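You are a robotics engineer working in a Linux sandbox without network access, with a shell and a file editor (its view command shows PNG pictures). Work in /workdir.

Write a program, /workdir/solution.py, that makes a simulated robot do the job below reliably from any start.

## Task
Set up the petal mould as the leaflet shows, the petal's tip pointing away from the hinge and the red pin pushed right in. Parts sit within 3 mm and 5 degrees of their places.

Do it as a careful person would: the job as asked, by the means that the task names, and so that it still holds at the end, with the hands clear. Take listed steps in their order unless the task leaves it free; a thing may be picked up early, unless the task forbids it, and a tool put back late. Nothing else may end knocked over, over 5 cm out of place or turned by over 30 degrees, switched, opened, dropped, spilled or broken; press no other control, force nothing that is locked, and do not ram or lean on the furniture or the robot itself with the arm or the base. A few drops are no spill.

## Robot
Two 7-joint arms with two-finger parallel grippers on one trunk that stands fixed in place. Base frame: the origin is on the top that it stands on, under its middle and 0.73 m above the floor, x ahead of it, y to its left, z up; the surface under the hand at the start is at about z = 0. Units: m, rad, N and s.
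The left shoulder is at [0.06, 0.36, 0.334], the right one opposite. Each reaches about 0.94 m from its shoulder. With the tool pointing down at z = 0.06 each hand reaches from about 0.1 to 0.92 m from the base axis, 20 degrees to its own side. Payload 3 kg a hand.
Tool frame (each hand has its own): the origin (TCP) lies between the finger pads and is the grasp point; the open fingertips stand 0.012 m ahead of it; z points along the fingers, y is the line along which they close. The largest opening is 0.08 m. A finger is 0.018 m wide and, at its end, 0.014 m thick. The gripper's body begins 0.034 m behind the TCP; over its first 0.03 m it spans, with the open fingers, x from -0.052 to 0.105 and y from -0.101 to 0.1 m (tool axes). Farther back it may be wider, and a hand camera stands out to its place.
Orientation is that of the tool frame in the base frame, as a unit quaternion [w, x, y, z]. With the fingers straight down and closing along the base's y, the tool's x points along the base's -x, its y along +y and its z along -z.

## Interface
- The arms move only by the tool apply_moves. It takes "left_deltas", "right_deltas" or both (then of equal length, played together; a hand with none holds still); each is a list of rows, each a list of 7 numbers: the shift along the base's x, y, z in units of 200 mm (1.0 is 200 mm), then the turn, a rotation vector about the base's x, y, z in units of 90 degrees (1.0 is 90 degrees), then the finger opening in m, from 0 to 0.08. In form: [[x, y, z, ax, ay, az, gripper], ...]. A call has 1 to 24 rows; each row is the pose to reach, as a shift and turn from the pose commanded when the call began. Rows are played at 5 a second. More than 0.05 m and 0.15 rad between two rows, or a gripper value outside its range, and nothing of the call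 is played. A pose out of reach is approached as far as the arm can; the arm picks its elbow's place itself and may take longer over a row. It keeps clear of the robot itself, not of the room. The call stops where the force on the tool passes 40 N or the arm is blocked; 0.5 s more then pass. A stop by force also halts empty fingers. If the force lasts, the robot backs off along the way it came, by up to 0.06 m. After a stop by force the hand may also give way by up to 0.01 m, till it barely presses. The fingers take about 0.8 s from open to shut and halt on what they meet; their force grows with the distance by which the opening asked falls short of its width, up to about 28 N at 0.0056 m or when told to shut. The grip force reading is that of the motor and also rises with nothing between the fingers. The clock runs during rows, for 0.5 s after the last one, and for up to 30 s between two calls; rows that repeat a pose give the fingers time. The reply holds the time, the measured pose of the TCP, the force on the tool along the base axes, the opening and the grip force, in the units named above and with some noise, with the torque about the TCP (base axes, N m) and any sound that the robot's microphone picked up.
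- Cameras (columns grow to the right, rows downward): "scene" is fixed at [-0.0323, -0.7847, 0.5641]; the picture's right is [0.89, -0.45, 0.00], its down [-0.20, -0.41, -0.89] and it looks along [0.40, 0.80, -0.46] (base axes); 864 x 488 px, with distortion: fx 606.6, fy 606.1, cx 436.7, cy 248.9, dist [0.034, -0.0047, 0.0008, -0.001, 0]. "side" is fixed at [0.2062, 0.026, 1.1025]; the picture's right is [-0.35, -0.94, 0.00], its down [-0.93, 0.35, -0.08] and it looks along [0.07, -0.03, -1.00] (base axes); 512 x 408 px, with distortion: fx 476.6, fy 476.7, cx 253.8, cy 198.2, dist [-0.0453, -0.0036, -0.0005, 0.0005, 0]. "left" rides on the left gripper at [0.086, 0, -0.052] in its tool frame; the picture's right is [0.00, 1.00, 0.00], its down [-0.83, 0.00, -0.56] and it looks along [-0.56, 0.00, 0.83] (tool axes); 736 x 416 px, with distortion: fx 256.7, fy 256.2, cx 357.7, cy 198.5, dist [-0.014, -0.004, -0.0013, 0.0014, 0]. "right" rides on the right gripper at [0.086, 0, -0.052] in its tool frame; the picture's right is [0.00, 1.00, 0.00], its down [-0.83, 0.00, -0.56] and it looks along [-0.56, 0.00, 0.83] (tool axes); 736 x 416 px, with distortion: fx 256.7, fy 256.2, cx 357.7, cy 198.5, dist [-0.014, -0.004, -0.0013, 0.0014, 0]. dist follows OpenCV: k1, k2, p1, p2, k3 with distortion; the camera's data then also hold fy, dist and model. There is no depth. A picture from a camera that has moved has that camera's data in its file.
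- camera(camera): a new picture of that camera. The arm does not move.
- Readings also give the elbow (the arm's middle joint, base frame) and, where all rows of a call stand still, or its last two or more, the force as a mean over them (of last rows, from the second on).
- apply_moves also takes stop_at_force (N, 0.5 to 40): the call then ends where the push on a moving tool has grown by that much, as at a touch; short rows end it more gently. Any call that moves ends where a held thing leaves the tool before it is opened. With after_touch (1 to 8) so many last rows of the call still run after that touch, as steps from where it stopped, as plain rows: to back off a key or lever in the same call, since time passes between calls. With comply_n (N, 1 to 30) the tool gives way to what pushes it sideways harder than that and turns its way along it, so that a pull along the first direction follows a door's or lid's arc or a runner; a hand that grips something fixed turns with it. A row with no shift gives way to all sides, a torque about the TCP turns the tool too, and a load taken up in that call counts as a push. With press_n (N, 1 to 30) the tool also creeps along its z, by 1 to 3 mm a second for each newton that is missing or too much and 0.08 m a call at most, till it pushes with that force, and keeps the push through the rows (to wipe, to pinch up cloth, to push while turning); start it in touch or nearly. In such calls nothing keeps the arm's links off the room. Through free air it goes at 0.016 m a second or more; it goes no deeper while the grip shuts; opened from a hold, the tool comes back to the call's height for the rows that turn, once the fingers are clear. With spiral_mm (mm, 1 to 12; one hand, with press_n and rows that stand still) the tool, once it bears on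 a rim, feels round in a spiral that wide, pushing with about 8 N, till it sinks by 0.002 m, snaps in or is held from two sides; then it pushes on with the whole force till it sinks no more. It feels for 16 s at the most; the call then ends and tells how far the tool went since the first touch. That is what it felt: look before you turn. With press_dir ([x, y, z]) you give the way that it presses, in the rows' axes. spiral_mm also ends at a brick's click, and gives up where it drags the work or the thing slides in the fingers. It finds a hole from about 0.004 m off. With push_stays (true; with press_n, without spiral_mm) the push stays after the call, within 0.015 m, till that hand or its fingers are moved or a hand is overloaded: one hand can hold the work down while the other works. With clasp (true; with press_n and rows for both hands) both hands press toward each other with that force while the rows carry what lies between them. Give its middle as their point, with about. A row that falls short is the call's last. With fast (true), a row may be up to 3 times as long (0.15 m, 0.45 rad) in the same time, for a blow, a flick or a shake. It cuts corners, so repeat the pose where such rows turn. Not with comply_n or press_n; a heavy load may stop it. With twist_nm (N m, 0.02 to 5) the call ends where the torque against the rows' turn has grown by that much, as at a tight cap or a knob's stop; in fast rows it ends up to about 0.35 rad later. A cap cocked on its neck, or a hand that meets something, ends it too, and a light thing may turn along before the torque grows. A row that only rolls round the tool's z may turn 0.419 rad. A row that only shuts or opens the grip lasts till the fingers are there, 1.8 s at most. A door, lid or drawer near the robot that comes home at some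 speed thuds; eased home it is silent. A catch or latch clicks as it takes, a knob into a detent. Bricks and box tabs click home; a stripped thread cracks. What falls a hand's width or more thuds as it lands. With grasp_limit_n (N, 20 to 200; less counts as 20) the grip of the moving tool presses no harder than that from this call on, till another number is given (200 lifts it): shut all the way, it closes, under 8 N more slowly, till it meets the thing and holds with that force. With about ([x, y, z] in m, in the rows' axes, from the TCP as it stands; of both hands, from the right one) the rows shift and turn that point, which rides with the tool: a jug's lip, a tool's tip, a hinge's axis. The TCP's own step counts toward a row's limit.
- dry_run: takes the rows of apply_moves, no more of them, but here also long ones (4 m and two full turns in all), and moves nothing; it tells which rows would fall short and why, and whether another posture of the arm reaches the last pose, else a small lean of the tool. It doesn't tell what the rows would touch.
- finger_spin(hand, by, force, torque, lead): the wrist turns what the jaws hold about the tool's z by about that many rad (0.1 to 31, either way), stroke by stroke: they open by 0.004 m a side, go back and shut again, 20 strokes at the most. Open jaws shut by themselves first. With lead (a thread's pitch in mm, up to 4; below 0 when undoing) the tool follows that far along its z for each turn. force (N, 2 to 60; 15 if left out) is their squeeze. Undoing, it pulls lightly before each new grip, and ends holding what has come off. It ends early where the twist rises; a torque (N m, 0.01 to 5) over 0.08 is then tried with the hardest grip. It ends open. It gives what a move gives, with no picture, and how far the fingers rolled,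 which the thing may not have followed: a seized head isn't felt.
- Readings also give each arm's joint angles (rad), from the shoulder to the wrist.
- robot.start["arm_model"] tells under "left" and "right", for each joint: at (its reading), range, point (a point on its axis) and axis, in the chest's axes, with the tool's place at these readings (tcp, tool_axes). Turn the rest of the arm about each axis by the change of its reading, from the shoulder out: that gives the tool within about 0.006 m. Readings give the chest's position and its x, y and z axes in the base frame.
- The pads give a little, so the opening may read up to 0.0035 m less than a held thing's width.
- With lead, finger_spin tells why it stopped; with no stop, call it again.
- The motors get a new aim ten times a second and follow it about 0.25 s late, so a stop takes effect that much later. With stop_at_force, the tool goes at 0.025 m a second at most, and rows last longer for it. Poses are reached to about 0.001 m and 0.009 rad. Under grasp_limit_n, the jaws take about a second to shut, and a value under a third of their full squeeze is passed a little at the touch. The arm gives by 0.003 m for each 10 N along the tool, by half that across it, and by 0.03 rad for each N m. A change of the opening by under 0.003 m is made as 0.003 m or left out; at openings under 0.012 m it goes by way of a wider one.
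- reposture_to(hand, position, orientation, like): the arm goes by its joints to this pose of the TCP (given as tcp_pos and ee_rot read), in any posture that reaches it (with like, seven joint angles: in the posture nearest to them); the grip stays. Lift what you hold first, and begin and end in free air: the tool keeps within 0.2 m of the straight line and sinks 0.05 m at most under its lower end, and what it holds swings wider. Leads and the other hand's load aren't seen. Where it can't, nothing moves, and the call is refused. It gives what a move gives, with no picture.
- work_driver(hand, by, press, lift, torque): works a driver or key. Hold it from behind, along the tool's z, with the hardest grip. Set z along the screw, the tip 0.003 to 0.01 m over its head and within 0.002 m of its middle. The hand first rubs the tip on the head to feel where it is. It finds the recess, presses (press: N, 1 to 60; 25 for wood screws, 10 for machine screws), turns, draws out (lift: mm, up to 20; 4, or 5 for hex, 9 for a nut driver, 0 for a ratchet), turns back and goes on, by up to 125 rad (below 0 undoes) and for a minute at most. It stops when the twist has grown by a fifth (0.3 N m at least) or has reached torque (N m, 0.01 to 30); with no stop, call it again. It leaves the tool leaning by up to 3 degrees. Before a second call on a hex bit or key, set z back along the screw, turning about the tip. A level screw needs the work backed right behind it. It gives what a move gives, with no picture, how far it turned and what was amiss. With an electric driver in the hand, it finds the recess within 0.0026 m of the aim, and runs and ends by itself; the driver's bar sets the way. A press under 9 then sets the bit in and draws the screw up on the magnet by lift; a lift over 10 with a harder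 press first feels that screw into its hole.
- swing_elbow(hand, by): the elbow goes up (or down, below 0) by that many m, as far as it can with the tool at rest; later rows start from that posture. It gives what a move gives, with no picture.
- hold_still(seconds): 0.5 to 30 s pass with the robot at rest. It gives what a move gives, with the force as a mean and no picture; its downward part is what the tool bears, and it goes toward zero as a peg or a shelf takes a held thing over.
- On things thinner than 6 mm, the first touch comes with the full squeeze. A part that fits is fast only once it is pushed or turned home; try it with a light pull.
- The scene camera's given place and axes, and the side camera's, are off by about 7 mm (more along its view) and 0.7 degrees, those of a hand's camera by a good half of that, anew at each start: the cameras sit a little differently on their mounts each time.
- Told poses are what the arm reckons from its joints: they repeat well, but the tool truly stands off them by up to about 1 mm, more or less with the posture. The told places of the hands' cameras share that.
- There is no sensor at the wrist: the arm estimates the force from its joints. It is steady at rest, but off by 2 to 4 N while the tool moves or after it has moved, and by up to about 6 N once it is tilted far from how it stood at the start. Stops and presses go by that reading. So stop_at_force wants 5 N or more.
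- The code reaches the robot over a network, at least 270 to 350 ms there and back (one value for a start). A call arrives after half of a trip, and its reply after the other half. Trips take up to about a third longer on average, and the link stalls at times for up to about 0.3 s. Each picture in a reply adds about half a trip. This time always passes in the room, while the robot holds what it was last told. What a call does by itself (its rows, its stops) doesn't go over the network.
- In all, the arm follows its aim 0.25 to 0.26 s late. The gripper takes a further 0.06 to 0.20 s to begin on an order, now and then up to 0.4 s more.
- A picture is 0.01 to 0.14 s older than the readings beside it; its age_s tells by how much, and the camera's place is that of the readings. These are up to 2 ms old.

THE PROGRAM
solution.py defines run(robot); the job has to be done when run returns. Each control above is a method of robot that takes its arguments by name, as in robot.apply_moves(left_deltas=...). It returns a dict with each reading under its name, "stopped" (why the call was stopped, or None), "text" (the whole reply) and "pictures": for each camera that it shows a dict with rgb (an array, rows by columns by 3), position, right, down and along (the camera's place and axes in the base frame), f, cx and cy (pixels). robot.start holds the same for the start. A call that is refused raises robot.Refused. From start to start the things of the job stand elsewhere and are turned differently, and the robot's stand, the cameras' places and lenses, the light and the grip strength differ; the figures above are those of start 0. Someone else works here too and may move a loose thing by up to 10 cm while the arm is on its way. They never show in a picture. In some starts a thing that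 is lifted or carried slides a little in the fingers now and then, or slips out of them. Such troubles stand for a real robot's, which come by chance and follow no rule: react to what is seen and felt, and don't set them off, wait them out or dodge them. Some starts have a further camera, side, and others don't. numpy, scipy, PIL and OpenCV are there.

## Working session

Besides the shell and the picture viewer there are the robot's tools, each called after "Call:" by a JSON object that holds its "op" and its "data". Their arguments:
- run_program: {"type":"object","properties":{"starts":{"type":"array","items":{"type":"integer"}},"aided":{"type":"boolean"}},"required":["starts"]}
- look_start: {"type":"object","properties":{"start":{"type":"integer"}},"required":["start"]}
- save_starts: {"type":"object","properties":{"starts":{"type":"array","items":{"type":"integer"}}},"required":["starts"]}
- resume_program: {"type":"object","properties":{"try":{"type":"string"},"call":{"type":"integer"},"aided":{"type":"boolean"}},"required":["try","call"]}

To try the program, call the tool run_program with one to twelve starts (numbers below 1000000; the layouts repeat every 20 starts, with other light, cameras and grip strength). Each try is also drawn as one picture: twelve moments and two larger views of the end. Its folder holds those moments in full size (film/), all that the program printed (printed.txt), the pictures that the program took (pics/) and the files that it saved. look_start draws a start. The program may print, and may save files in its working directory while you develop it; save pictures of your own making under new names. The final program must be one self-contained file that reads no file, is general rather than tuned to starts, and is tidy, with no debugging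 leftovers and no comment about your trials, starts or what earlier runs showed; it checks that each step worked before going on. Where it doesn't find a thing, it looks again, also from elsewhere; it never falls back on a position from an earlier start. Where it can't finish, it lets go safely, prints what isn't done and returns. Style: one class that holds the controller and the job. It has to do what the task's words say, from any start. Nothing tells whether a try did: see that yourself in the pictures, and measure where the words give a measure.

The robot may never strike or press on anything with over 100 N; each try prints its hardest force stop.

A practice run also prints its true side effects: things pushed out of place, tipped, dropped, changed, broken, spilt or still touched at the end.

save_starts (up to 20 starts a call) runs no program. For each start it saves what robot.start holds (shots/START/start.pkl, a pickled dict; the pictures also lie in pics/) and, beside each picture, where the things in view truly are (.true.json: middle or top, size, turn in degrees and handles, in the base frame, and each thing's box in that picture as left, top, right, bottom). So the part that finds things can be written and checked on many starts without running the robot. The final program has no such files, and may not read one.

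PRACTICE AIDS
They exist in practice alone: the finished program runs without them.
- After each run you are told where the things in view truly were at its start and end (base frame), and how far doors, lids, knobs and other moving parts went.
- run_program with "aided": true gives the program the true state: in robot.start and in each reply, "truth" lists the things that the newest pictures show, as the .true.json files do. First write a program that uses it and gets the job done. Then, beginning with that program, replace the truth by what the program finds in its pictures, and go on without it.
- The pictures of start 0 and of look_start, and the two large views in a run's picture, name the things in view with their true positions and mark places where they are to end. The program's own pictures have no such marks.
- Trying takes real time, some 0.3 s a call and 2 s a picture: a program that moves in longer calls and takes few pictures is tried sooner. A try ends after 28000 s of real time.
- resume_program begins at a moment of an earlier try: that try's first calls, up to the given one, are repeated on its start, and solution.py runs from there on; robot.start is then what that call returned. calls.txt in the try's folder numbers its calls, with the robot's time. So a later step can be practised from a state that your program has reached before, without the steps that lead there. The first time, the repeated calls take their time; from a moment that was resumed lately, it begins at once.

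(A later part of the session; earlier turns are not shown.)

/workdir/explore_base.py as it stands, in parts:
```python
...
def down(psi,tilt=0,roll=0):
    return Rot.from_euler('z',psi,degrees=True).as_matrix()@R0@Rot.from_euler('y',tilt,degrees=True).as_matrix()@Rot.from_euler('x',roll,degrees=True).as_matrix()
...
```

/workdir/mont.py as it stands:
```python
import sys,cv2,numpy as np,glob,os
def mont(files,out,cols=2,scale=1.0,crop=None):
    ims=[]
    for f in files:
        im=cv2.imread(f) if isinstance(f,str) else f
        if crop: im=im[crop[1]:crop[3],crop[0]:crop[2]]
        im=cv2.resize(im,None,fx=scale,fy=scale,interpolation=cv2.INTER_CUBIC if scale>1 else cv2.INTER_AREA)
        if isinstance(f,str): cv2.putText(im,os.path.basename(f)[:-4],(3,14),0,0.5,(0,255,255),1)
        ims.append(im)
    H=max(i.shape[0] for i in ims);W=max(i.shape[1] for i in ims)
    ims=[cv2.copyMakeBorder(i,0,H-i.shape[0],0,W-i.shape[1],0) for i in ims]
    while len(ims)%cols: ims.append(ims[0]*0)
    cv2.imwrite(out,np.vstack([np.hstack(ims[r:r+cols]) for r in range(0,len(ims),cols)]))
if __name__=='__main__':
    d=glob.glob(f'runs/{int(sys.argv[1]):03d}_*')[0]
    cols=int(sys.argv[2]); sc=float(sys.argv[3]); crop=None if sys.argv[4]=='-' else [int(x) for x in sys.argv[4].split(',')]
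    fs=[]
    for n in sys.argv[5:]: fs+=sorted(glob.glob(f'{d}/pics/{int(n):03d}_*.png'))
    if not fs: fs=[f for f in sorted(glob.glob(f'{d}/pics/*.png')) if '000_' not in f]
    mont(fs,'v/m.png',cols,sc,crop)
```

View /workdir/v/m.png

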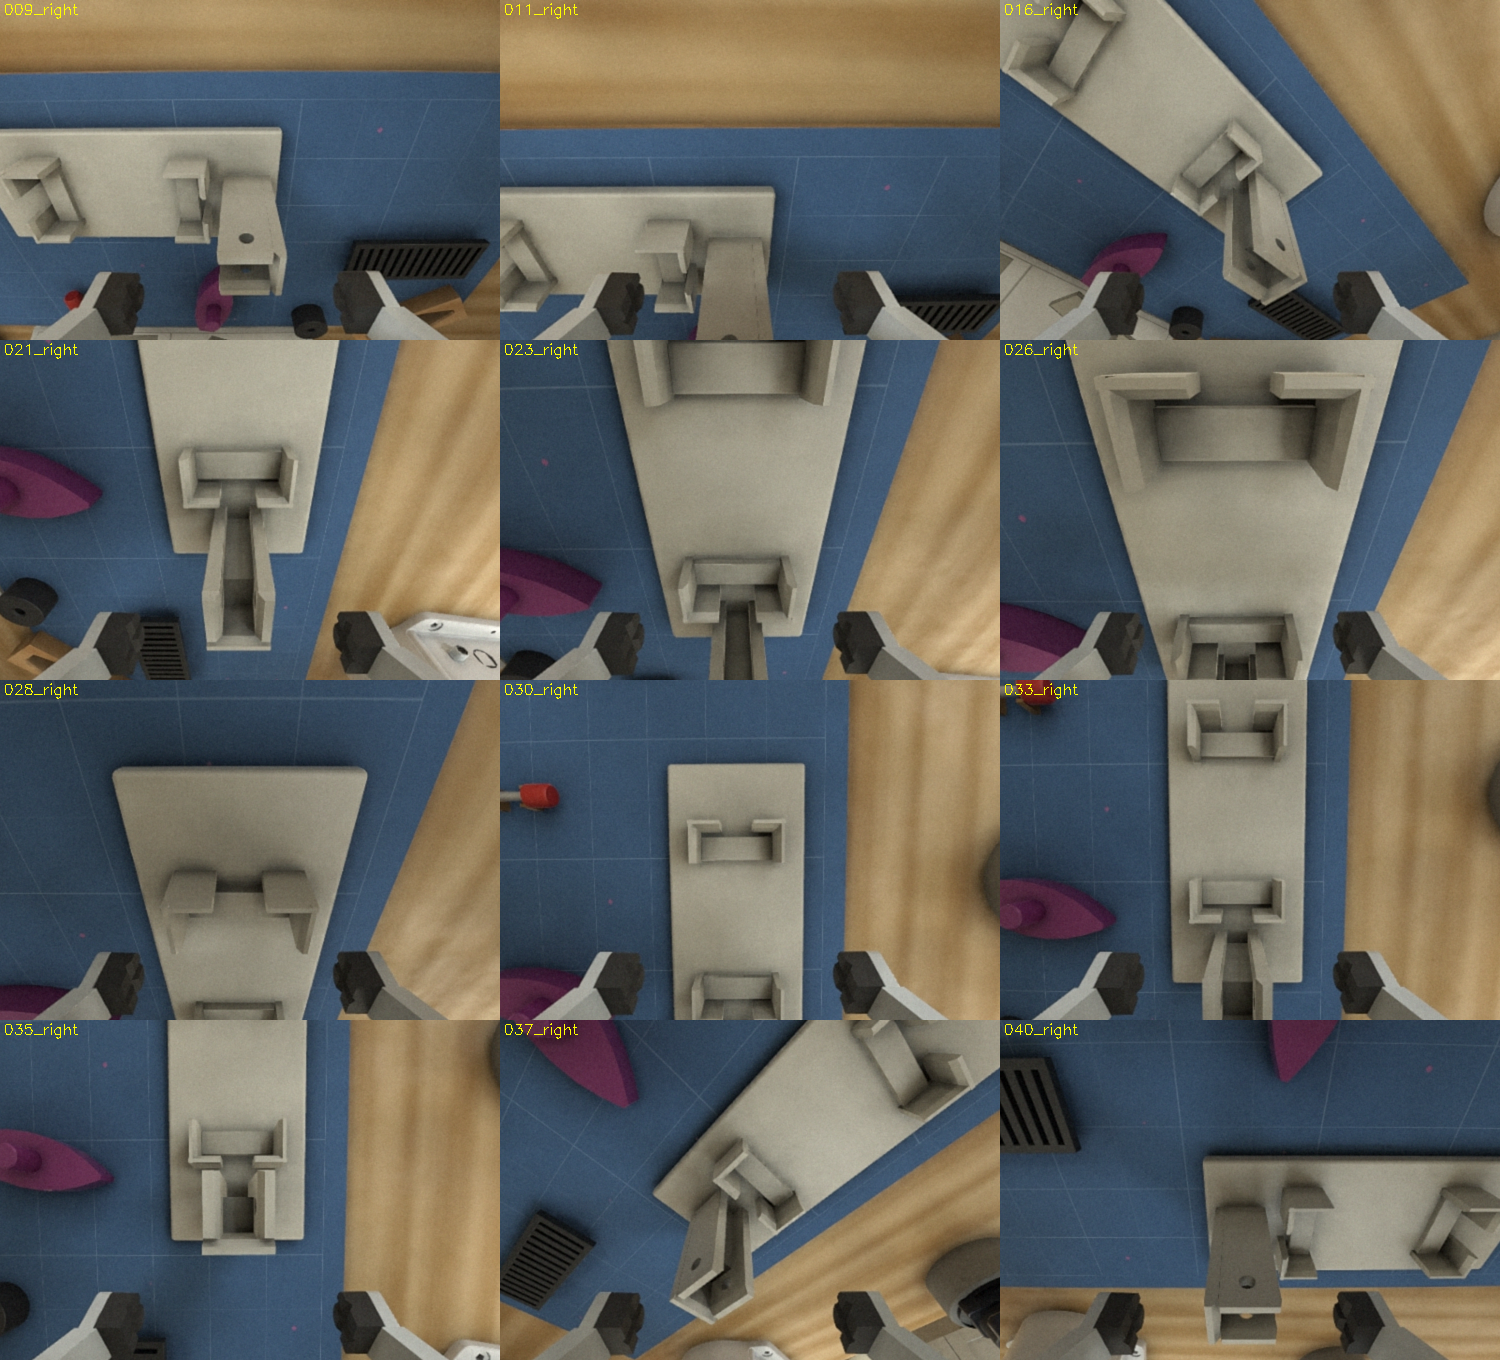

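```bash
cd /workdir; cat explore_base.py > solution.py; cat >> solution.py <<'EOF'
def view(c,h,t,psi,tilt,dist,up=0):
    R=down(psi,tilt)
    a=np.radians(34.2+up)
    look=R@np.array([-np.sin(a),0,np.cos(a)])
    cam=np.array(t)-dist*look
    p=cam-R@np.array([0.086,0,-0.052])
    c.go(h,p,R); c.pic(h)
def run(robot):
    c=C(robot)
    c.go('right',[0.40,-0.25,0.25],down(0))
    L='left'
    c.go(L,[0.42,0.32,0.2],down(0))
    g=[0.365,0.32,0.025]; d=[0.486,0.326,0.025]; pl=[0.45,0.129,0.04]; w=[0.487,-0.011,0.03]
    for t,psi,tilt,dist,up in [(g,0,0,0.13,0),(g,0,30,0.15,0),(g,-45,0,0.14,0),(g,-90,0,0.14,0),(g,-90,-15,0.14,10),(d,-90,0,0.14,0),(d,-39,30,0.145,0),(d,-39,0,0.125,0),(d,0,0,0.13,5),(d,51,0,0.14,0),(d,51,25,0.145,0),
          (pl,0,0,0.14,10),(pl,0,25,0.15,0),(pl,0,-15,0.13,12),(pl,-45,0,0.14,8),(pl,-90,0,0.14,0),(pl,-90,30,0.15,0),(pl,-135,0,0.14,0)]:
        view(c,L,t,psi,tilt,dist,up)
    c.go(L,[0.42,0.2,0.25],down(-90))
    c.go(L,[0.42,0.4,0.25],down(-45))
    Rr='right'
    s=[0.365,-0.26,0.025]; lv=[0.465,-0.247,0.02]; pin=[0.452,-0.07,0.027]
    l1=[0.465,-0.16,0.025]; l2=[0.465,-0.335,0.03]
    for t,psi,tilt,dist,up in [(s,0,0,0.13,0),(s,0,30,0.15,0),(s,45,0,0.14,0),(s,90,0,0.14,0),(lv,90,30,0.16,0),(l2,90,0,0.14,5),(l2,0,0,0.13,8),(l2,0,-15,0.13,12),(lv,0,0,0.14,0),(lv,0,30,0.15,0),(l1,0,-15,0.12,12),(l1,0,0,0.12,8),(l1,45,0,0.125,5),
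           (pin,0,0,0.125,8),(pin,0,30,0.14,0),(pin,45,0,0.125,8),(pin,90,0,0.125,8),(pin,90,-15,0.12,12),(pin,90,30,0.135,0),(w,90,30,0.14,0),(w,45,0,0.135,8),(w,0,0,0.13,10)]:
        view(c,Rr,t,psi,tilt,dist,up)
EOF
python3 - <<'EOF'
exec(open('/workdir/solution.py').read())
class F:
    def go(s,h,p,R): print(h,np.round(p,3), 'cam',np.round(p+R@np.array([0.086,0,-0.052]),3))
    def pic(s,h): pass
C=lambda r:F()
run(None)
EOF
```

```text
right [ 0.4  -0.25  0.25] cam [ 0.314 -0.25   0.302]
left [0.42 0.32 0.2 ] cam [0.334 0.32  0.252]
left [0.378 0.32  0.081] cam [0.292 0.32  0.133]
left [0.402 0.32  0.087] cam [0.354 0.32  0.175]
left [0.37  0.315 0.089] cam [0.309 0.376 0.141]
left [0.365 0.313 0.089] cam [0.365 0.399 0.141]
left [0.365 0.344 0.069] cam [0.365 0.44  0.097]
left [0.486 0.319 0.089] cam [0.486 0.405 0.141]
left [0.515 0.302 0.082] cam [0.478 0.333 0.17 ]
left [0.498 0.316 0.076] cam [0.431 0.37  0.128]
left [0.49  0.326 0.074] cam [0.404 0.326 0.126]
left [0.491 0.332 0.089] cam [0.436 0.265 0.141]
left [0.507 0.351 0.085] cam [0.471 0.308 0.168]
left [0.438 0.129 0.088] cam [0.352 0.129 0.14 ]
left [0.482 0.129 0.105] cam [0.426 0.129 0.188]
left [0.433 0.129 0.075] cam [0.336 0.129 0.103]
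left [0.444 0.135 0.092] cam [0.384 0.195 0.144]
left [0.45  0.122 0.104] cam [0.45  0.208 0.156]
left [0.45  0.092 0.102] cam [0.45 0.14 0.19]
left [0.445 0.124 0.104] cam [0.506 0.185 0.156]
left [0.42 0.2  0.25] cam [0.42  0.286 0.302]
left [0.42 0.4  0.25] cam [0.359 0.461 0.302]
right [ 0.378 -0.26   0.081] cam [ 0.292 -0.26   0.133]
right [ 0.402 -0.26   0.087] cam [ 0.354 -0.26   0.175]
right [ 0.37  -0.255  0.089] cam [ 0.309 -0.316  0.141]
right [ 0.365 -0.253  0.089] cam [ 0.365 -0.339  0.141]
right [ 0.465 -0.21   0.092] cam [ 0.465 -0.259  0.18 ]
right [ 0.465 -0.337  0.086] cam [ 0.465 -0.423  0.138]
right [ 0.464 -0.335  0.074] cam [ 0.378 -0.335  0.126]
right [ 0.448 -0.335  0.065] cam [ 0.351 -0.335  0.093]
right [ 0.472 -0.247  0.084] cam [ 0.386 -0.247  0.136]
right [ 0.502 -0.247  0.082] cam [ 0.454 -0.247  0.17 ]
right [ 0.456 -0.16   0.055] cam [ 0.36  -0.16   0.083]
right [ 0.47  -0.16   0.062] cam [ 0.384 -0.16   0.114]
right [ 0.47  -0.155  0.07 ] cam [ 0.409 -0.216  0.122]
right [ 0.454 -0.07   0.068] cam [ 0.368 -0.07   0.12 ]
right [ 0.49  -0.07   0.079] cam [ 0.442 -0.07   0.167]
right [ 0.453 -0.069  0.068] cam [ 0.393 -0.129  0.12 ]
right [ 0.452 -0.068  0.068] cam [ 0.452 -0.154  0.12 ]
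right [ 0.452 -0.079  0.057] cam [ 0.452 -0.175  0.085]
right [ 0.452 -0.031  0.074] cam [ 0.452 -0.08   0.162]
right [0.487 0.027 0.082] cam [ 0.487 -0.021  0.17 ]
right [ 0.484 -0.014  0.078] cam [ 0.423 -0.075  0.13 ]
right [ 0.482 -0.011  0.071] cam [ 0.396 -0.011  0.123]
```

```bash
cd /workdir; sed -i 's/(lv,0,30,0.15,0),//; s/(pin,0,30,0.14,0),//; s/(pl,0,25,0.15,0),//; s/(d,-39,30,0.145,0)/(d,-39,18,0.145,0)/; s/w=\[0.487,-0.011,0.03\]/w=[0.465,-0.011,0.03]/; s/(l2,0,-15,0.13,12)/(l2,0,-12,0.135,12)/; s/(pin,90,-15,0.12,12)/(pin,90,-10,0.12,12)/; s/(w,90,30,0.14,0)/(w,90,25,0.15,0)/' solution.py
```

```text
(no output)
```

Call:
{"op": "run_program", "data": {"starts": [14]}}

```text
start 14: the program ran to its end; ended at 102 s after 78 calls; force stops 0; side effects: none; picture: runs/004_start14/film.png
truly, at the start (base frame, m): drain grid middle [0.365, 0.32, 0.023], turned -90.0 degrees; wire sieve plate middle [0.365, -0.26, 0.022], turned -90.0 degrees; petal deckle middle [0.486, 0.326, 0.019], turned 51.0 degrees; petal plunger middle [0.45, 0.129, 0.033], turned -90.0 degrees; press lever middle [0.465, -0.247, 0.03], turned -90.0 degrees; hinge pin middle [0.452, -0.07, 0.027], turned -90.0 degrees; iron weight middle [0.487, -0.011, 0.022], turned -70.0 degrees; petal mould leaflet middle [0.625, 0.03, 0.133], turned -90.0 degrees; blue craft board middle [0.35, 0.03, 0.014], turned -90.0 degrees; mould base middle [0.275, 0.035, 0.063], turned -90.0 degrees
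truly, at the end (base frame, m): drain grid middle [0.365, 0.32, 0.023], turned -90.0 degrees; wire sieve plate middle [0.365, -0.26, 0.022], turned -90.0 degrees; petal deckle middle [0.486, 0.326, 0.019], turned 51.0 degrees; petal plunger middle [0.45, 0.129, 0.033], turned -90.0 degrees; press lever middle [0.465, -0.247, 0.03], turned -90.0 degrees; hinge pin middle [0.452, -0.07, 0.027], turned -90.0 degrees; iron weight middle [0.487, -0.011, 0.022], turned -70.0 degrees; blue craft board middle [0.35, 0.03, 0.014], turned -90.0 degrees; petal mould leaflet middle [0.625, 0.03, 0.133], turned -90.0 degrees; mould base middle [0.275, 0.035, 0.063], turned -90.0 degrees
0.038, 2.948, 0.024, 0.22, -0.48] 1.8
right go [ 0.365  -0.2527  0.0888] err [ 0.2  0.4 -0.2] [ 0.003  0.006 -0.003] None 61.8 [] [0.33, -0.033, 0.012, 2.955, 0.021, 0.223, -1.248] 1.6
right go [ 0.465  -0.2102  0.0915] err [ 0.1  0.2 -0.4] [ 0.    -0.002  0.003] None 64.2 [] [0.426, 0.267, 0.058, 2.421, -0.667, 0.834, -0.541] 1.4
right go [ 0.465  -0.3375  0.0865] err [ 0.  -0.1  0.2] [-0.001 -0.001  0.   ] None 66.5 [] [-0.045, 0.136, 0.091, 2.704, -0.049, 0.3, -1.478] 2.4
right go [ 0.4637 -0.335   0.0743] err [-0.3  0.5 -0.2] [0.    0.002 0.002] None 70.5 [] [0.201, 0.18, -0.119, 2.7, 0.084, 0.265, 0.0] 3.3
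right go [ 0.4452 -0.335   0.0682] err [ 0.4 -0.6  0.5] [ 0.    -0.001 -0.002] None 72.4 [] [0.14, 0.194, -0.028, 2.859, 0.154, -0.12, -0.04] 1.6
right go [ 0.4723 -0.247   0.0838] err [-0.4  0.6 -0.2] [0.004 0.    0.002] None 74.6 [] [0.59, 0.197, -0.286, 2.63, 0.187, 0.326, 0.131] 1.3
right go [ 0.4564 -0.16    0.0548] err [ 0.4 -0.8  0.4] [ 0.001  0.005 -0.006] None 76.7 [] [0.948, 0.361, -0.38, 2.679, 0.169, -0.087, 0.438] 1.7
right go [ 0.4704 -0.16    0.0619] err [-0.3  0.7 -0.6] [-0.004 -0.002  0.006] None 78.6 [] [0.688, 0.318, -0.197, 2.524, 0.188, 0.311, 0.316] 1.6
right go [ 0.4699 -0.1551  0.0699] err [ 0.7 -0.3  0. ] [0. 0. 0.] None 81.4 [] [0.515, 0.288, -0.045, 2.525, 0.042, 0.328, -0.354] 1.9
right go [ 0.454  -0.07    0.0676] err [-0.7  0.   0.2] [0.    0.    0.002] None 84.1 [] [0.813, 0.353, -0.155, 2.423, 0.145, 0.375, 0.529] 2.7
right go [ 0.4534 -0.0686  0.0676] err [ 0.4 -0.2  0.1] [ 0.001  0.003 -0.004] None 86.8 [] [0.635, 0.349, 0.002, 2.421, 0.005, 0.374, -0.15] 2.4
right go [ 0.452  -0.068   0.0676] err [-0.2  0.5 -0.6] [0.001 0.001 0.003] None 89.6 [] [0.463, 0.356, 0.157, 2.421, -0.143, 0.374, -0.831] 3.0
right go [ 0.452  -0.076   0.0575] err [-0.4 -0.3  0.3] [-0.     0.002 -0.004] None 91.5 [] [0.213, 0.389, 0.367, 2.494, 0.066, 0.192, -1.082] 2.0
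right go [ 0.452  -0.0314  0.0736] err [0.1 0.3 0.3] [ 0.002 -0.004 -0.   ] None 94.0 [] [0.857, 0.513, -0.058, 2.051, -0.393, 1.002, -0.482] 1.7
right go [0.465  0.021  0.0946] err [ 0.2 -0.3 -0.2] [ 0.002  0.001 -0.002] None 96.0 [] [0.846, 0.541, -0.014, 1.923, -0.328, 1.033, -0.518] 1.5
right go [ 0.4617 -0.0143  0.078 ] err [0.4 0.4 0.2] [-0.003  0.003  0.005] None 98.9 [] [0.73, 0.4, -0.017, 2.281, 0.014, 0.466, -0.089] 3.0
right go [ 0.4604 -0.011   0.0712] err [-0.2 -0.5 -0.2] [ 0.002 -0.004  0.   ] None 101.6 [] [0.915, 0.424, -0.18, 2.281, 0.171, 0.445, 0.597] 1.9
```

```bash
cd /workdir; python3 - <<'EOF'
import glob
from mont import mont
fs=[f for f in sorted(glob.glob('runs/004_start14/pics/*.png')) if '000_' not in f]
print([f[-13:-4] for f in fs])
mont([fs[i] for i in [0,1,3,5,6,7,8,9,11,12,14,15]],'v/m.png',3,1.0,(120,30,620,330))
mont([fs[i] for i in [18,20,21,22,23,24,26,29,31,33,34,36]],'v/m2.png',3,1.0,(120,30,620,330))
EOF
```

```text
['/005_left', '/007_left', '/010_left', '/012_left', '/014_left', '/017_left', '/019_left', '/022_left', '/024_left', '/027_left', '/029_left', '/032_left', '/034_left', '/036_left', '/039_left', '/041_left', '/044_left', '049_right', '051_right', '054_right', '056_right', '059_right', '061_right', '064_right', '066_right', '068_right', '071_right', '073_right', '075_right', '078_right', '080_right', '083_right', '085_right', '087_right', '090_right', '092_right', '095_right']
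```

View /workdir/v/m.png

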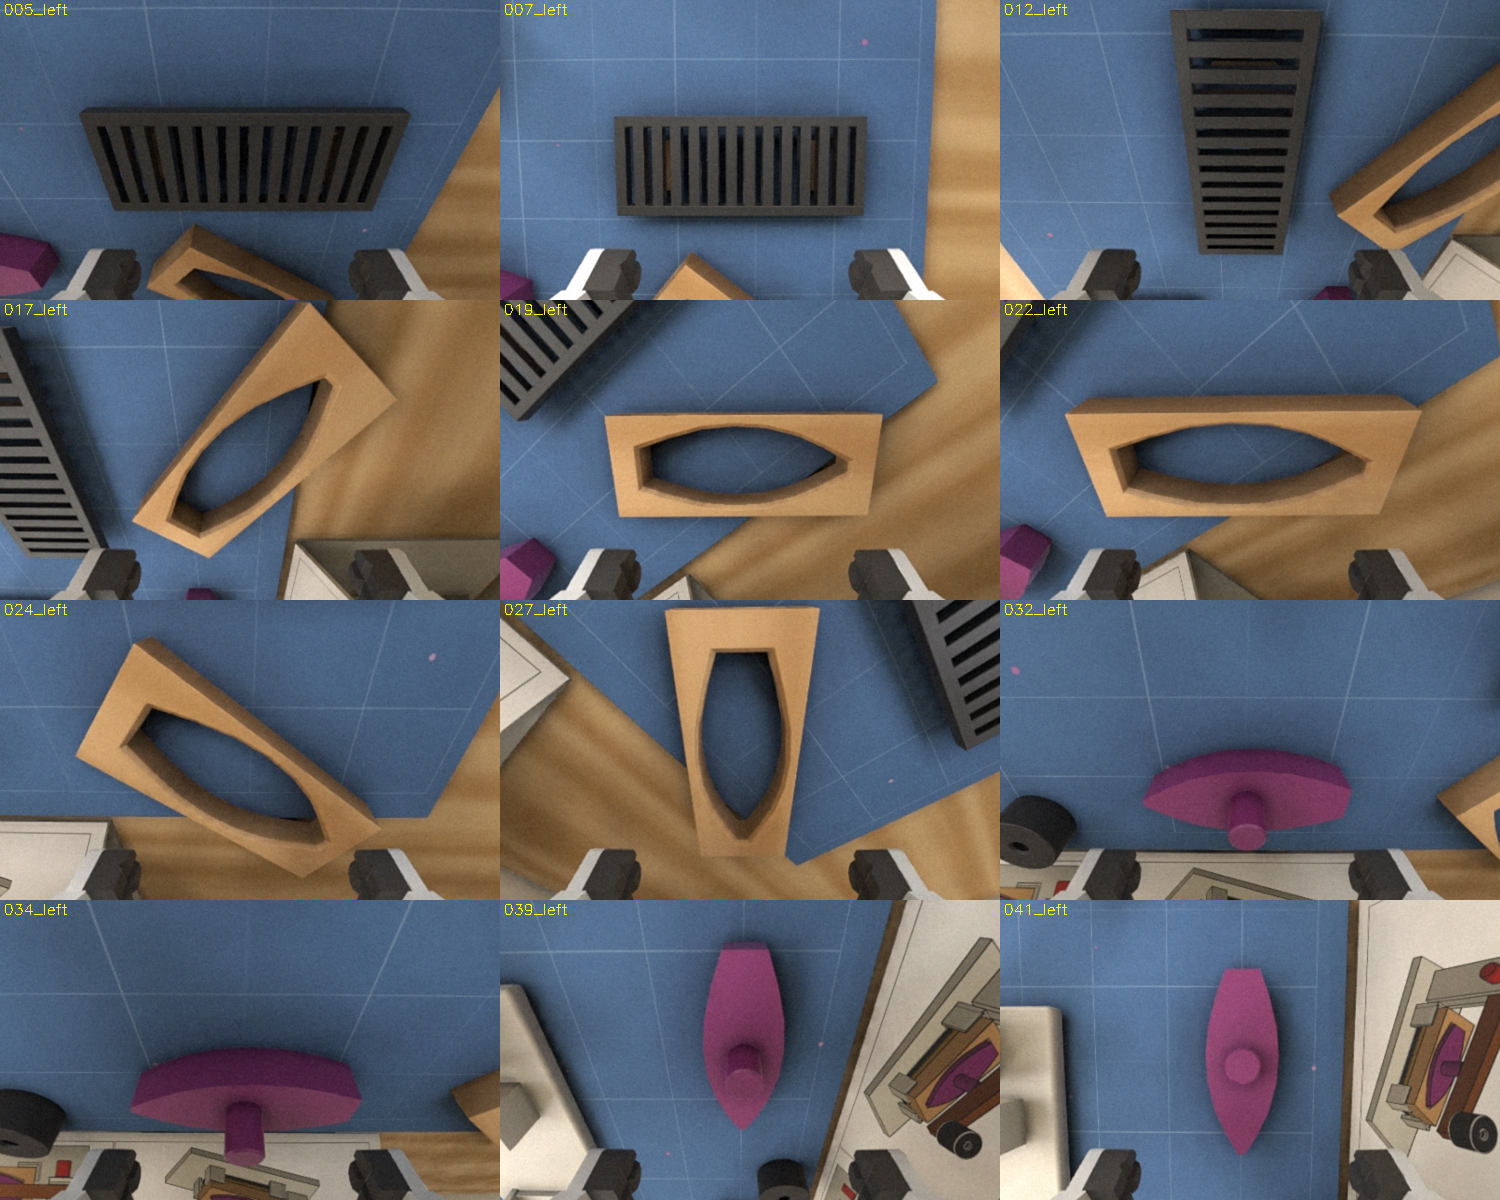

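View /workdir/v/m2.png

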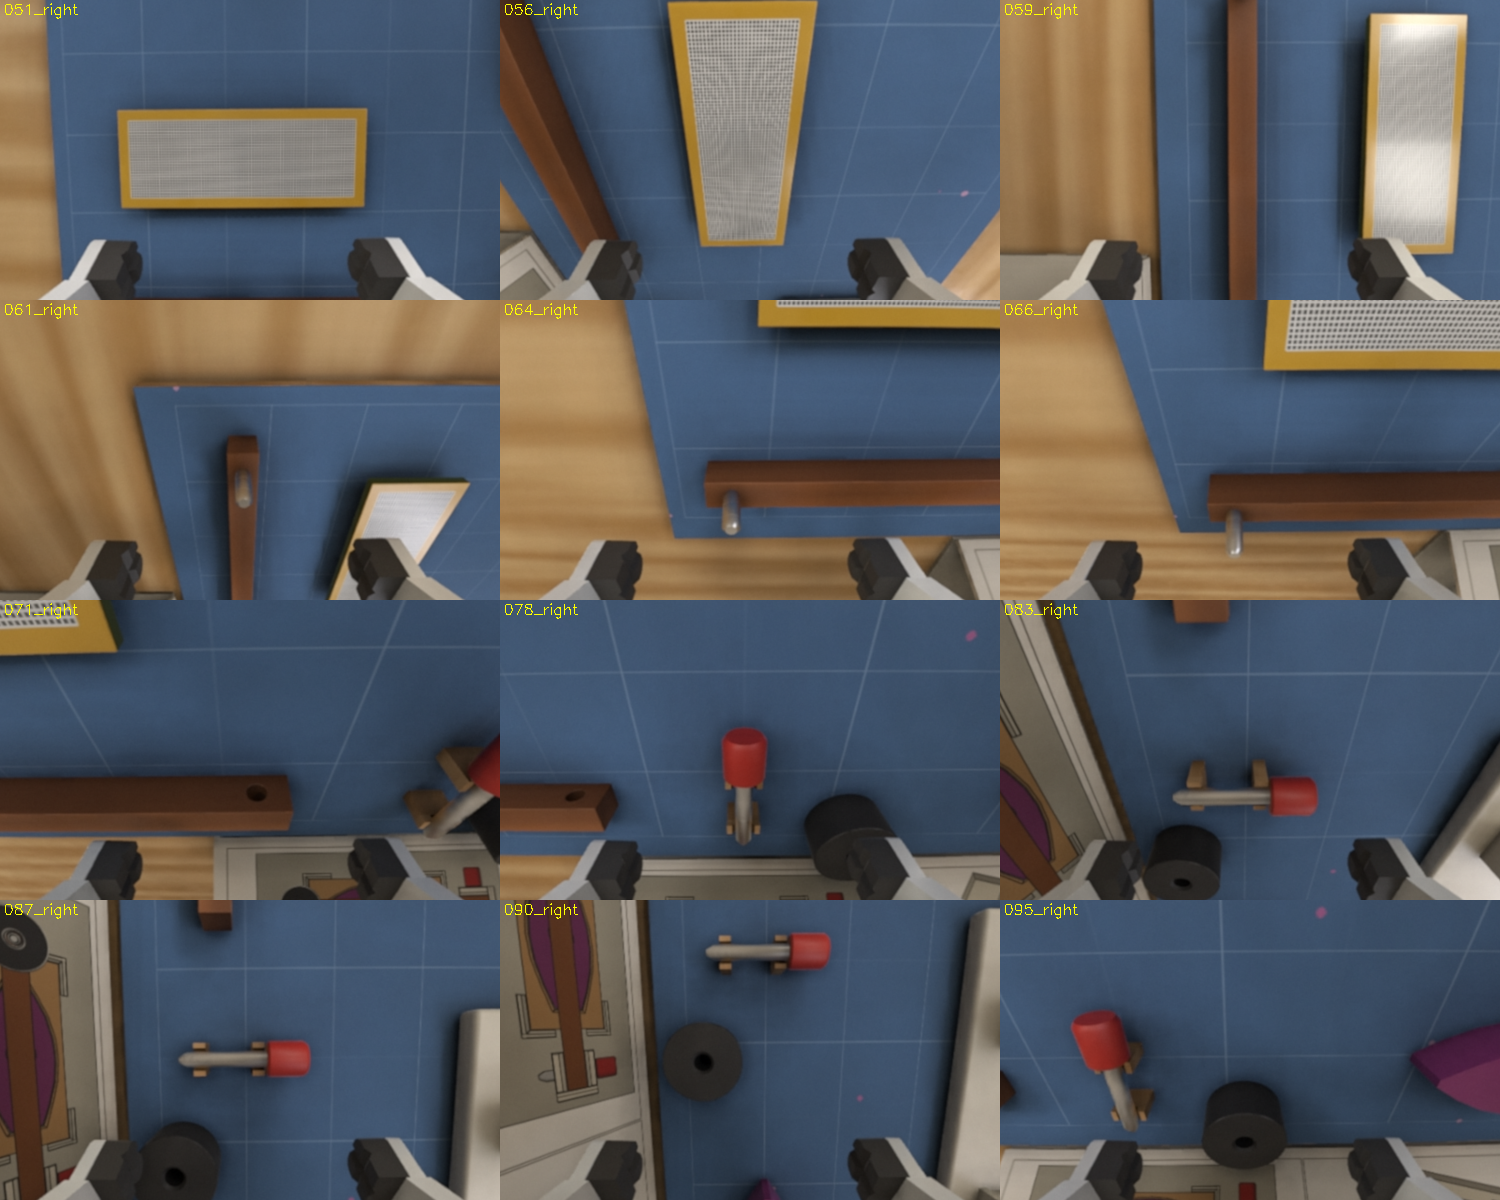

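```bash
cd /workdir
cat > geo.py <<'EOF'
import numpy as np, cv2, json, glob
from scipy.spatial.transform import Rotation as Rot
from scipy.optimize import least_squares
from scipy.ndimage import map_coordinates
def rv(w): return Rot.from_rotvec(w).as_matrix()
CAM_P=np.array([0.086,0,-0.052])
class V:
    def __init__(s,f):
        j=json.load(open(f[:-4]+'.json')); s.name=f.split('/')[-1][:-4]; s.hand=s.name[4:]
        s.bgr=cv2.imread(f); s.p=np.array(j['position'])
        U,_,Vt=np.linalg.svd(np.array([j['right'],j['down'],j['along']]).T); s.R=U@Vt
        s.fx,s.fy,s.cx,s.cy,s.d=j['f'],j['fy'],j['cx'],j['cy'],np.array(j['dist'])
        s.img=cv2.GaussianBlur(s.bgr.astype(np.float32),(0,0),0.6)
    def cam(s,m): return s.p+s.R@m[:3], s.R@rv(m[3:6])
    def proj(s,P,m):
        p,R=s.cam(m); q=(np.asarray(P)-p)@R
        x=q[...,0]/q[...,2]; y=q[...,1]/q[...,2]; r=x*x+y*y; k1,k2,p1,p2,k3=s.d
        g=1+r*(k1+r*k2)
        return np.stack([s.cx+s.fx*(x*g+2*p1*x*y+p2*(r+2*x*x)), s.cy+s.fy*(y*g+p1*(r+2*y*y)+2*p2*x*y)],-1)
    def ray(s,uv,m):
        K=np.array([[s.fx,0,s.cx],[0,s.fy,s.cy],[0,0,1]])
        n=cv2.undistortPoints(np.array(uv,float).reshape(-1,1,2),K,s.d).reshape(-1,2)
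        p,R=s.cam(m); return p,np.c_[n,np.ones(len(n))]@R.T
def load(run,n): return V(glob.glob(f'runs/{run:03d}_*/pics/{n:03d}_*.png')[0])
def plane_view(v,m,o,ex,ey,xr,yr,res=0.2,step=10):
    """rectify on plane o+x ex+y ey (mm), with ticks"""
    xs=np.arange(xr[0],xr[1],res); ys=np.arange(yr[1],yr[0],-res)
    X,Y=np.meshgrid(xs,ys); P=np.array(o)+X[...,None]*np.array(ex)/1000+Y[...,None]*np.array(ey)/1000
    uv=v.proj(P,m).astype(np.float32); im=cv2.remap(v.bgr,uv[...,0],uv[...,1],cv2.INTER_CUBIC)
    for x in range(int(np.ceil(xr[0]/step))*step,int(xr[1]),step):
        c=int(round((x-xr[0])/res)); cv2.putText(im,str(x),(c-8,im.shape[0]-3),0,0.35,(0,255,255),1)
        for y in range(int(np.ceil(yr[0]/step))*step,int(yr[1]),step):
            r=int(round((yr[1]-y)/res)); cv2.drawMarker(im,(c,r),(0,0,255),cv2.MARKER_CROSS,4)
    for y in range(int(np.ceil(yr[0]/step))*step,int(yr[1]),step):
        r=int(round((yr[1]-y)/res)); cv2.putText(im,str(y),(0,r+4),0,0.35,(0,255,255),1)
    cv2.putText(im,v.name,(30,12),0,0.45,(0,255,0),1)
    return im
def match(v,m,P,T,rng):
    uv=v.proj(P,m); t=v.proj(P+1e-4*T,m)-uv; t/=np.linalg.norm(t,axis=1,keepdims=True)+1e-12
    n=np.c_[-t[:,1],t[:,0]]
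    o=np.arange(-rng-1,rng+1.01,0.25)
    prof=0
    for a in (-1.5,0,1.5):
        q=(uv[:,None]+a*t[:,None]+o[None,:,None]*n[:,None]).astype(np.float32)
        prof=prof+cv2.remap(v.img,q[...,0],q[...,1],cv2.INTER_CUBIC)/3
    g=np.linalg.norm(prof[:,4:]-prof[:,:-4],axis=2); oo=o[2:-2]
    pk=(g[:,1:-1]>g[:,:-2])&(g[:,1:-1]>=g[:,2:])
    sc=np.where(pk,g[:,1:-1]*np.exp(-0.5*(oo[1:-1]/(0.6*rng))**2),0)
    k=sc.argmax(1)+1; i=np.arange(len(k))
    a,b,c=g[i,k-1],g[i,k],g[i,k+1]
    off=oo[k]+0.25*0.5*(a-c)/np.minimum(a-2*b+c,-1e-6)
    h,w=v.img.shape[:2]
    ok=(sc.max(1)>0)&(b>4)&(uv[:,0]>6)&(uv[:,0]<w-6)&(uv[:,1]>6)&(uv[:,1]<h-6)
    ok&=~((uv[:,1]>262)&(np.abs(uv[:,0]-362)>88))
    ok&=uv[:,1]<380
    return uv+off[:,None]*n,n,ok,b
EOF
cat > cal1.py <<'EOF'
from geo import *
vs=[load(3,n) for n in [4,7,9,11,14,16,19,21,23,26,28,30,33,35,37,40,42,45,47,50,52]]
def model(x):
    L,W,H=x[3],x[4],x[5]
    P=[];T=[]
    for s in(-1,1):
        for t in np.linspace(-0.94,0.94,40): P.append([t*L/2,s*W/2,H]);T.append([1,0,0])
        for t in np.linspace(-0.88,0.88,20): P.append([s*L/2,t*W/2,H]);T.append([0,1,0])
    R=rv([0,0,x[2]]); return np.array(P)@R.T+[x[0],x[1],0],np.array(T,float)@R.T
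x=np.r_[0.275,0.035,-np.pi/2,0.26,0.11,0.018,np.zeros(6)]
for rng in [10,8,6,4,3,2,2]:
    P,T=model(x); M=[match(v,x[6:],P,T,rng) for v in vs]
    for v,mm in zip(vs,M):
        # far edges only (true silhouettes)
        c=(v.p[:2]-x[:2])@rv([0,0,x[2]])[:2,:2]; Pl=(P[:,:2]-x[:2])@rv([0,0,x[2]])[:2,:2]
        long=np.abs(T[:,1])>0.5
        far=np.where(long,np.sign(Pl[:,1])*c[1]<0.055,np.sign(Pl[:,0])*c[0]<0.13)
        mm[2][:]&=far&(mm[3]>12)
    def res(x):
        P,T=model(x)
        return np.concatenate([((v.proj(P,x[6:])-q)*n).sum(1)[ok] for v,(q,n,ok,b) in zip(vs,M)])
    r=least_squares(res,x,loss='cauchy',f_scale=max(0.3,rng/6),x_scale=1e-3); x=r.x
    print(rng,np.round(x*1000,2),np.median(np.abs(r.fun)),len(r.fun))
np.save('cal3.npy',x)
print([ (v.name[:3],round(float(np.median(np.abs(((v.proj(P,x[6:])-q)*n).sum(1)[ok]))),2)) for v,(q,n,ok,b) in zip(vs,M)])
EOF
python3 cal1.py
```

```text
10 [ 2.74330e+02  3.55200e+01 -1.57456e+03  2.59490e+02  1.09350e+02
  2.27100e+01  6.00000e-01  2.82000e+00 -4.07000e+00  7.40000e+00
  2.00000e-02  5.19000e+00] 0.3174125787351817 1455
8 [ 2.74290e+02  3.55400e+01 -1.57461e+03  2.59410e+02  1.09320e+02
  2.28000e+01  6.80000e-01  2.80000e+00 -4.13000e+00  7.32000e+00
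 -2.00000e-01  5.30000e+00] 0.3079073643307464 1435
6 [ 2.74300e+02  3.55600e+01 -1.57441e+03  2.59330e+02  1.09270e+02
  2.27200e+01  6.80000e-01  2.71000e+00 -4.01000e+00  7.01000e+00
 -1.40000e-01  4.88000e+00] 0.28307758379303916 1422
4 [ 2.74350e+02  3.56000e+01 -1.57408e+03  2.59210e+02  1.09160e+02
  2.26800e+01  6.20000e-01  2.63000e+00 -3.87000e+00  6.76000e+00
  1.20000e-01  4.29000e+00] 0.23977161992847143 1405
3 [ 2.74400e+02  3.56100e+01 -1.57384e+03  2.59170e+02  1.09110e+02
  2.26400e+01  5.50000e-01  2.58000e+00 -3.79000e+00  6.63000e+00
  3.90000e-01  3.94000e+00] 0.22021138263853385 1394
2 [ 2.74460e+02  3.56100e+01 -1.57353e+03  2.59170e+02  1.09100e+02
  2.25600e+01  4.50000e-01  2.50000e+00 -3.73000e+00  6.42000e+00
  7.10000e-01  3.59000e+00] 0.20511410890153203 1381
2 [ 2.74460e+02  3.56100e+01 -1.57351e+03  2.59170e+02  1.09090e+02
  2.25400e+01  4.50000e-01  2.50000e+00 -3.70000e+00  6.43000e+00
  7.20000e-01  3.56000e+00] 0.20327242684303715 1377
[('004', 0.08), ('007', 0.11), ('009', 0.3), ('011', 0.16), ('014', 0.23), ('016', 0.28), ('019', 0.16), ('021', 0.26), ('023', 0.1), ('026', 0.07), ('028', 0.15), ('030', 0.08), ('033', 0.12), ('035', 0.39), ('037', 0.34), ('040', 0.53), ('042', 0.57), ('045', 1.3), ('047', 0.38), ('050', 1.04), ('052', 0.84)]
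```

```bash
cd /workdir; sed -i 's/,33,35,37,40,42,45,47,50,52\]/,33]/' cal1.py; python3 cal1.py | tail -3; cat > t.py <<'EOF'
from geo import *
from mont import mont
x=np.load('cal3.npy'); m=x[6:]
R=rv([0,0,x[2]]); O=np.array([x[0],x[1],0]); ex,ey,ez=R.T
ims=[plane_view(load(3,9),m,O-0.02*ey,ex,ez,(-140,-50),(10,130),0.2),
plane_view(load(3,21),m,O-0.09*ex,ey,ez,(-45,45),(10,130),0.2),
plane_view(load(3,35),m,O+0.117*ez,ex,ey,(-140,-50),(-60,60),0.2),
plane_view(load(3,26),m,O+0.055*ez,ex,ey,(20,110),(-50,50),0.2),
plane_view(load(3,30),m,O+0.055*ez,ex,ey,(20,110),(-50,50),0.2),
plane_view(load(3,7),m,O-0.033*ey,ex,ez,(20,110),(0,100),0.2)]
mont(ims,'v/m.png',3)
EOF
python3 t.py
```

```text
  2.37700e+01  5.60000e-01  2.99000e+00 -4.93000e+00  6.34000e+00
  1.87000e+00  2.83000e+00] 0.12030335706342443 904
[('004', 0.1), ('007', 0.09), ('009', 0.2), ('011', 0.19), ('014', 0.15), ('016', 0.24), ('019', 0.11), ('021', 0.21), ('023', 0.1), ('026', 0.08), ('028', 0.08), ('030', 0.1), ('033', 0.12)]
```

View /workdir/v/m.png

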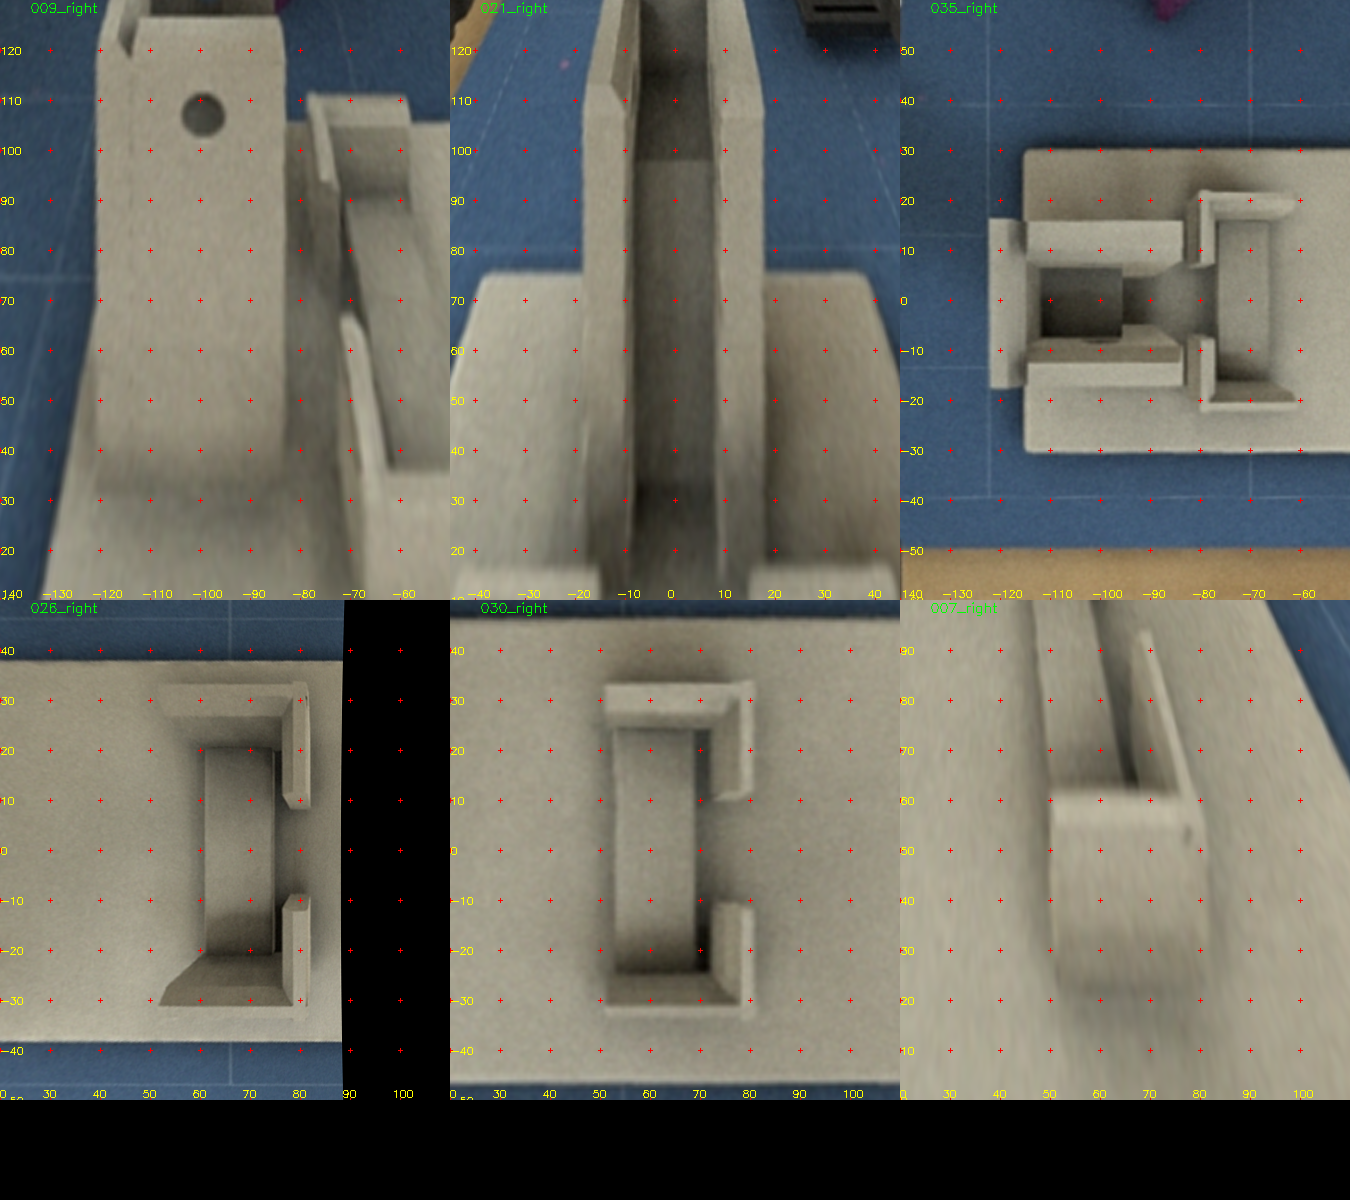

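```bash
cd /workdir; cat > t.py <<'EOF'
from geo import *
from mont import mont
def z(n,x0,y0,w=150,h=125,s=3.6):
    im=load(3,n).bgr[y0:y0+h,x0:x0+w].astype(np.float32)
    im=np.clip((im-40)*1.7,0,255).astype(np.uint8)
    im=cv2.resize(im,None,fx=s,fy=s,interpolation=cv2.INTER_CUBIC); cv2.putText(im,str(n),(3,14),0,0.5,(0,0,255),1); return im
mont([z(26,200,20),z(45,150,40,s=3.6),z(11,230,200),z(16,320,190),z(37,270,190),z(40,300,215)],'v/m.png',3)
EOF
python3 t.py; python3 - <<'EOF'
import sys; sys.path.insert(0,'/workdir')
import os; os.chdir('/workdir')
from mont import mont
import glob
mont([glob.glob(f'runs/003*/pics/{n:03d}_*.png')[0] for n in (42,45)],'v/m2.png',2,1.3,(100,40,700,340))
EOF
```

```text
(no output)
```

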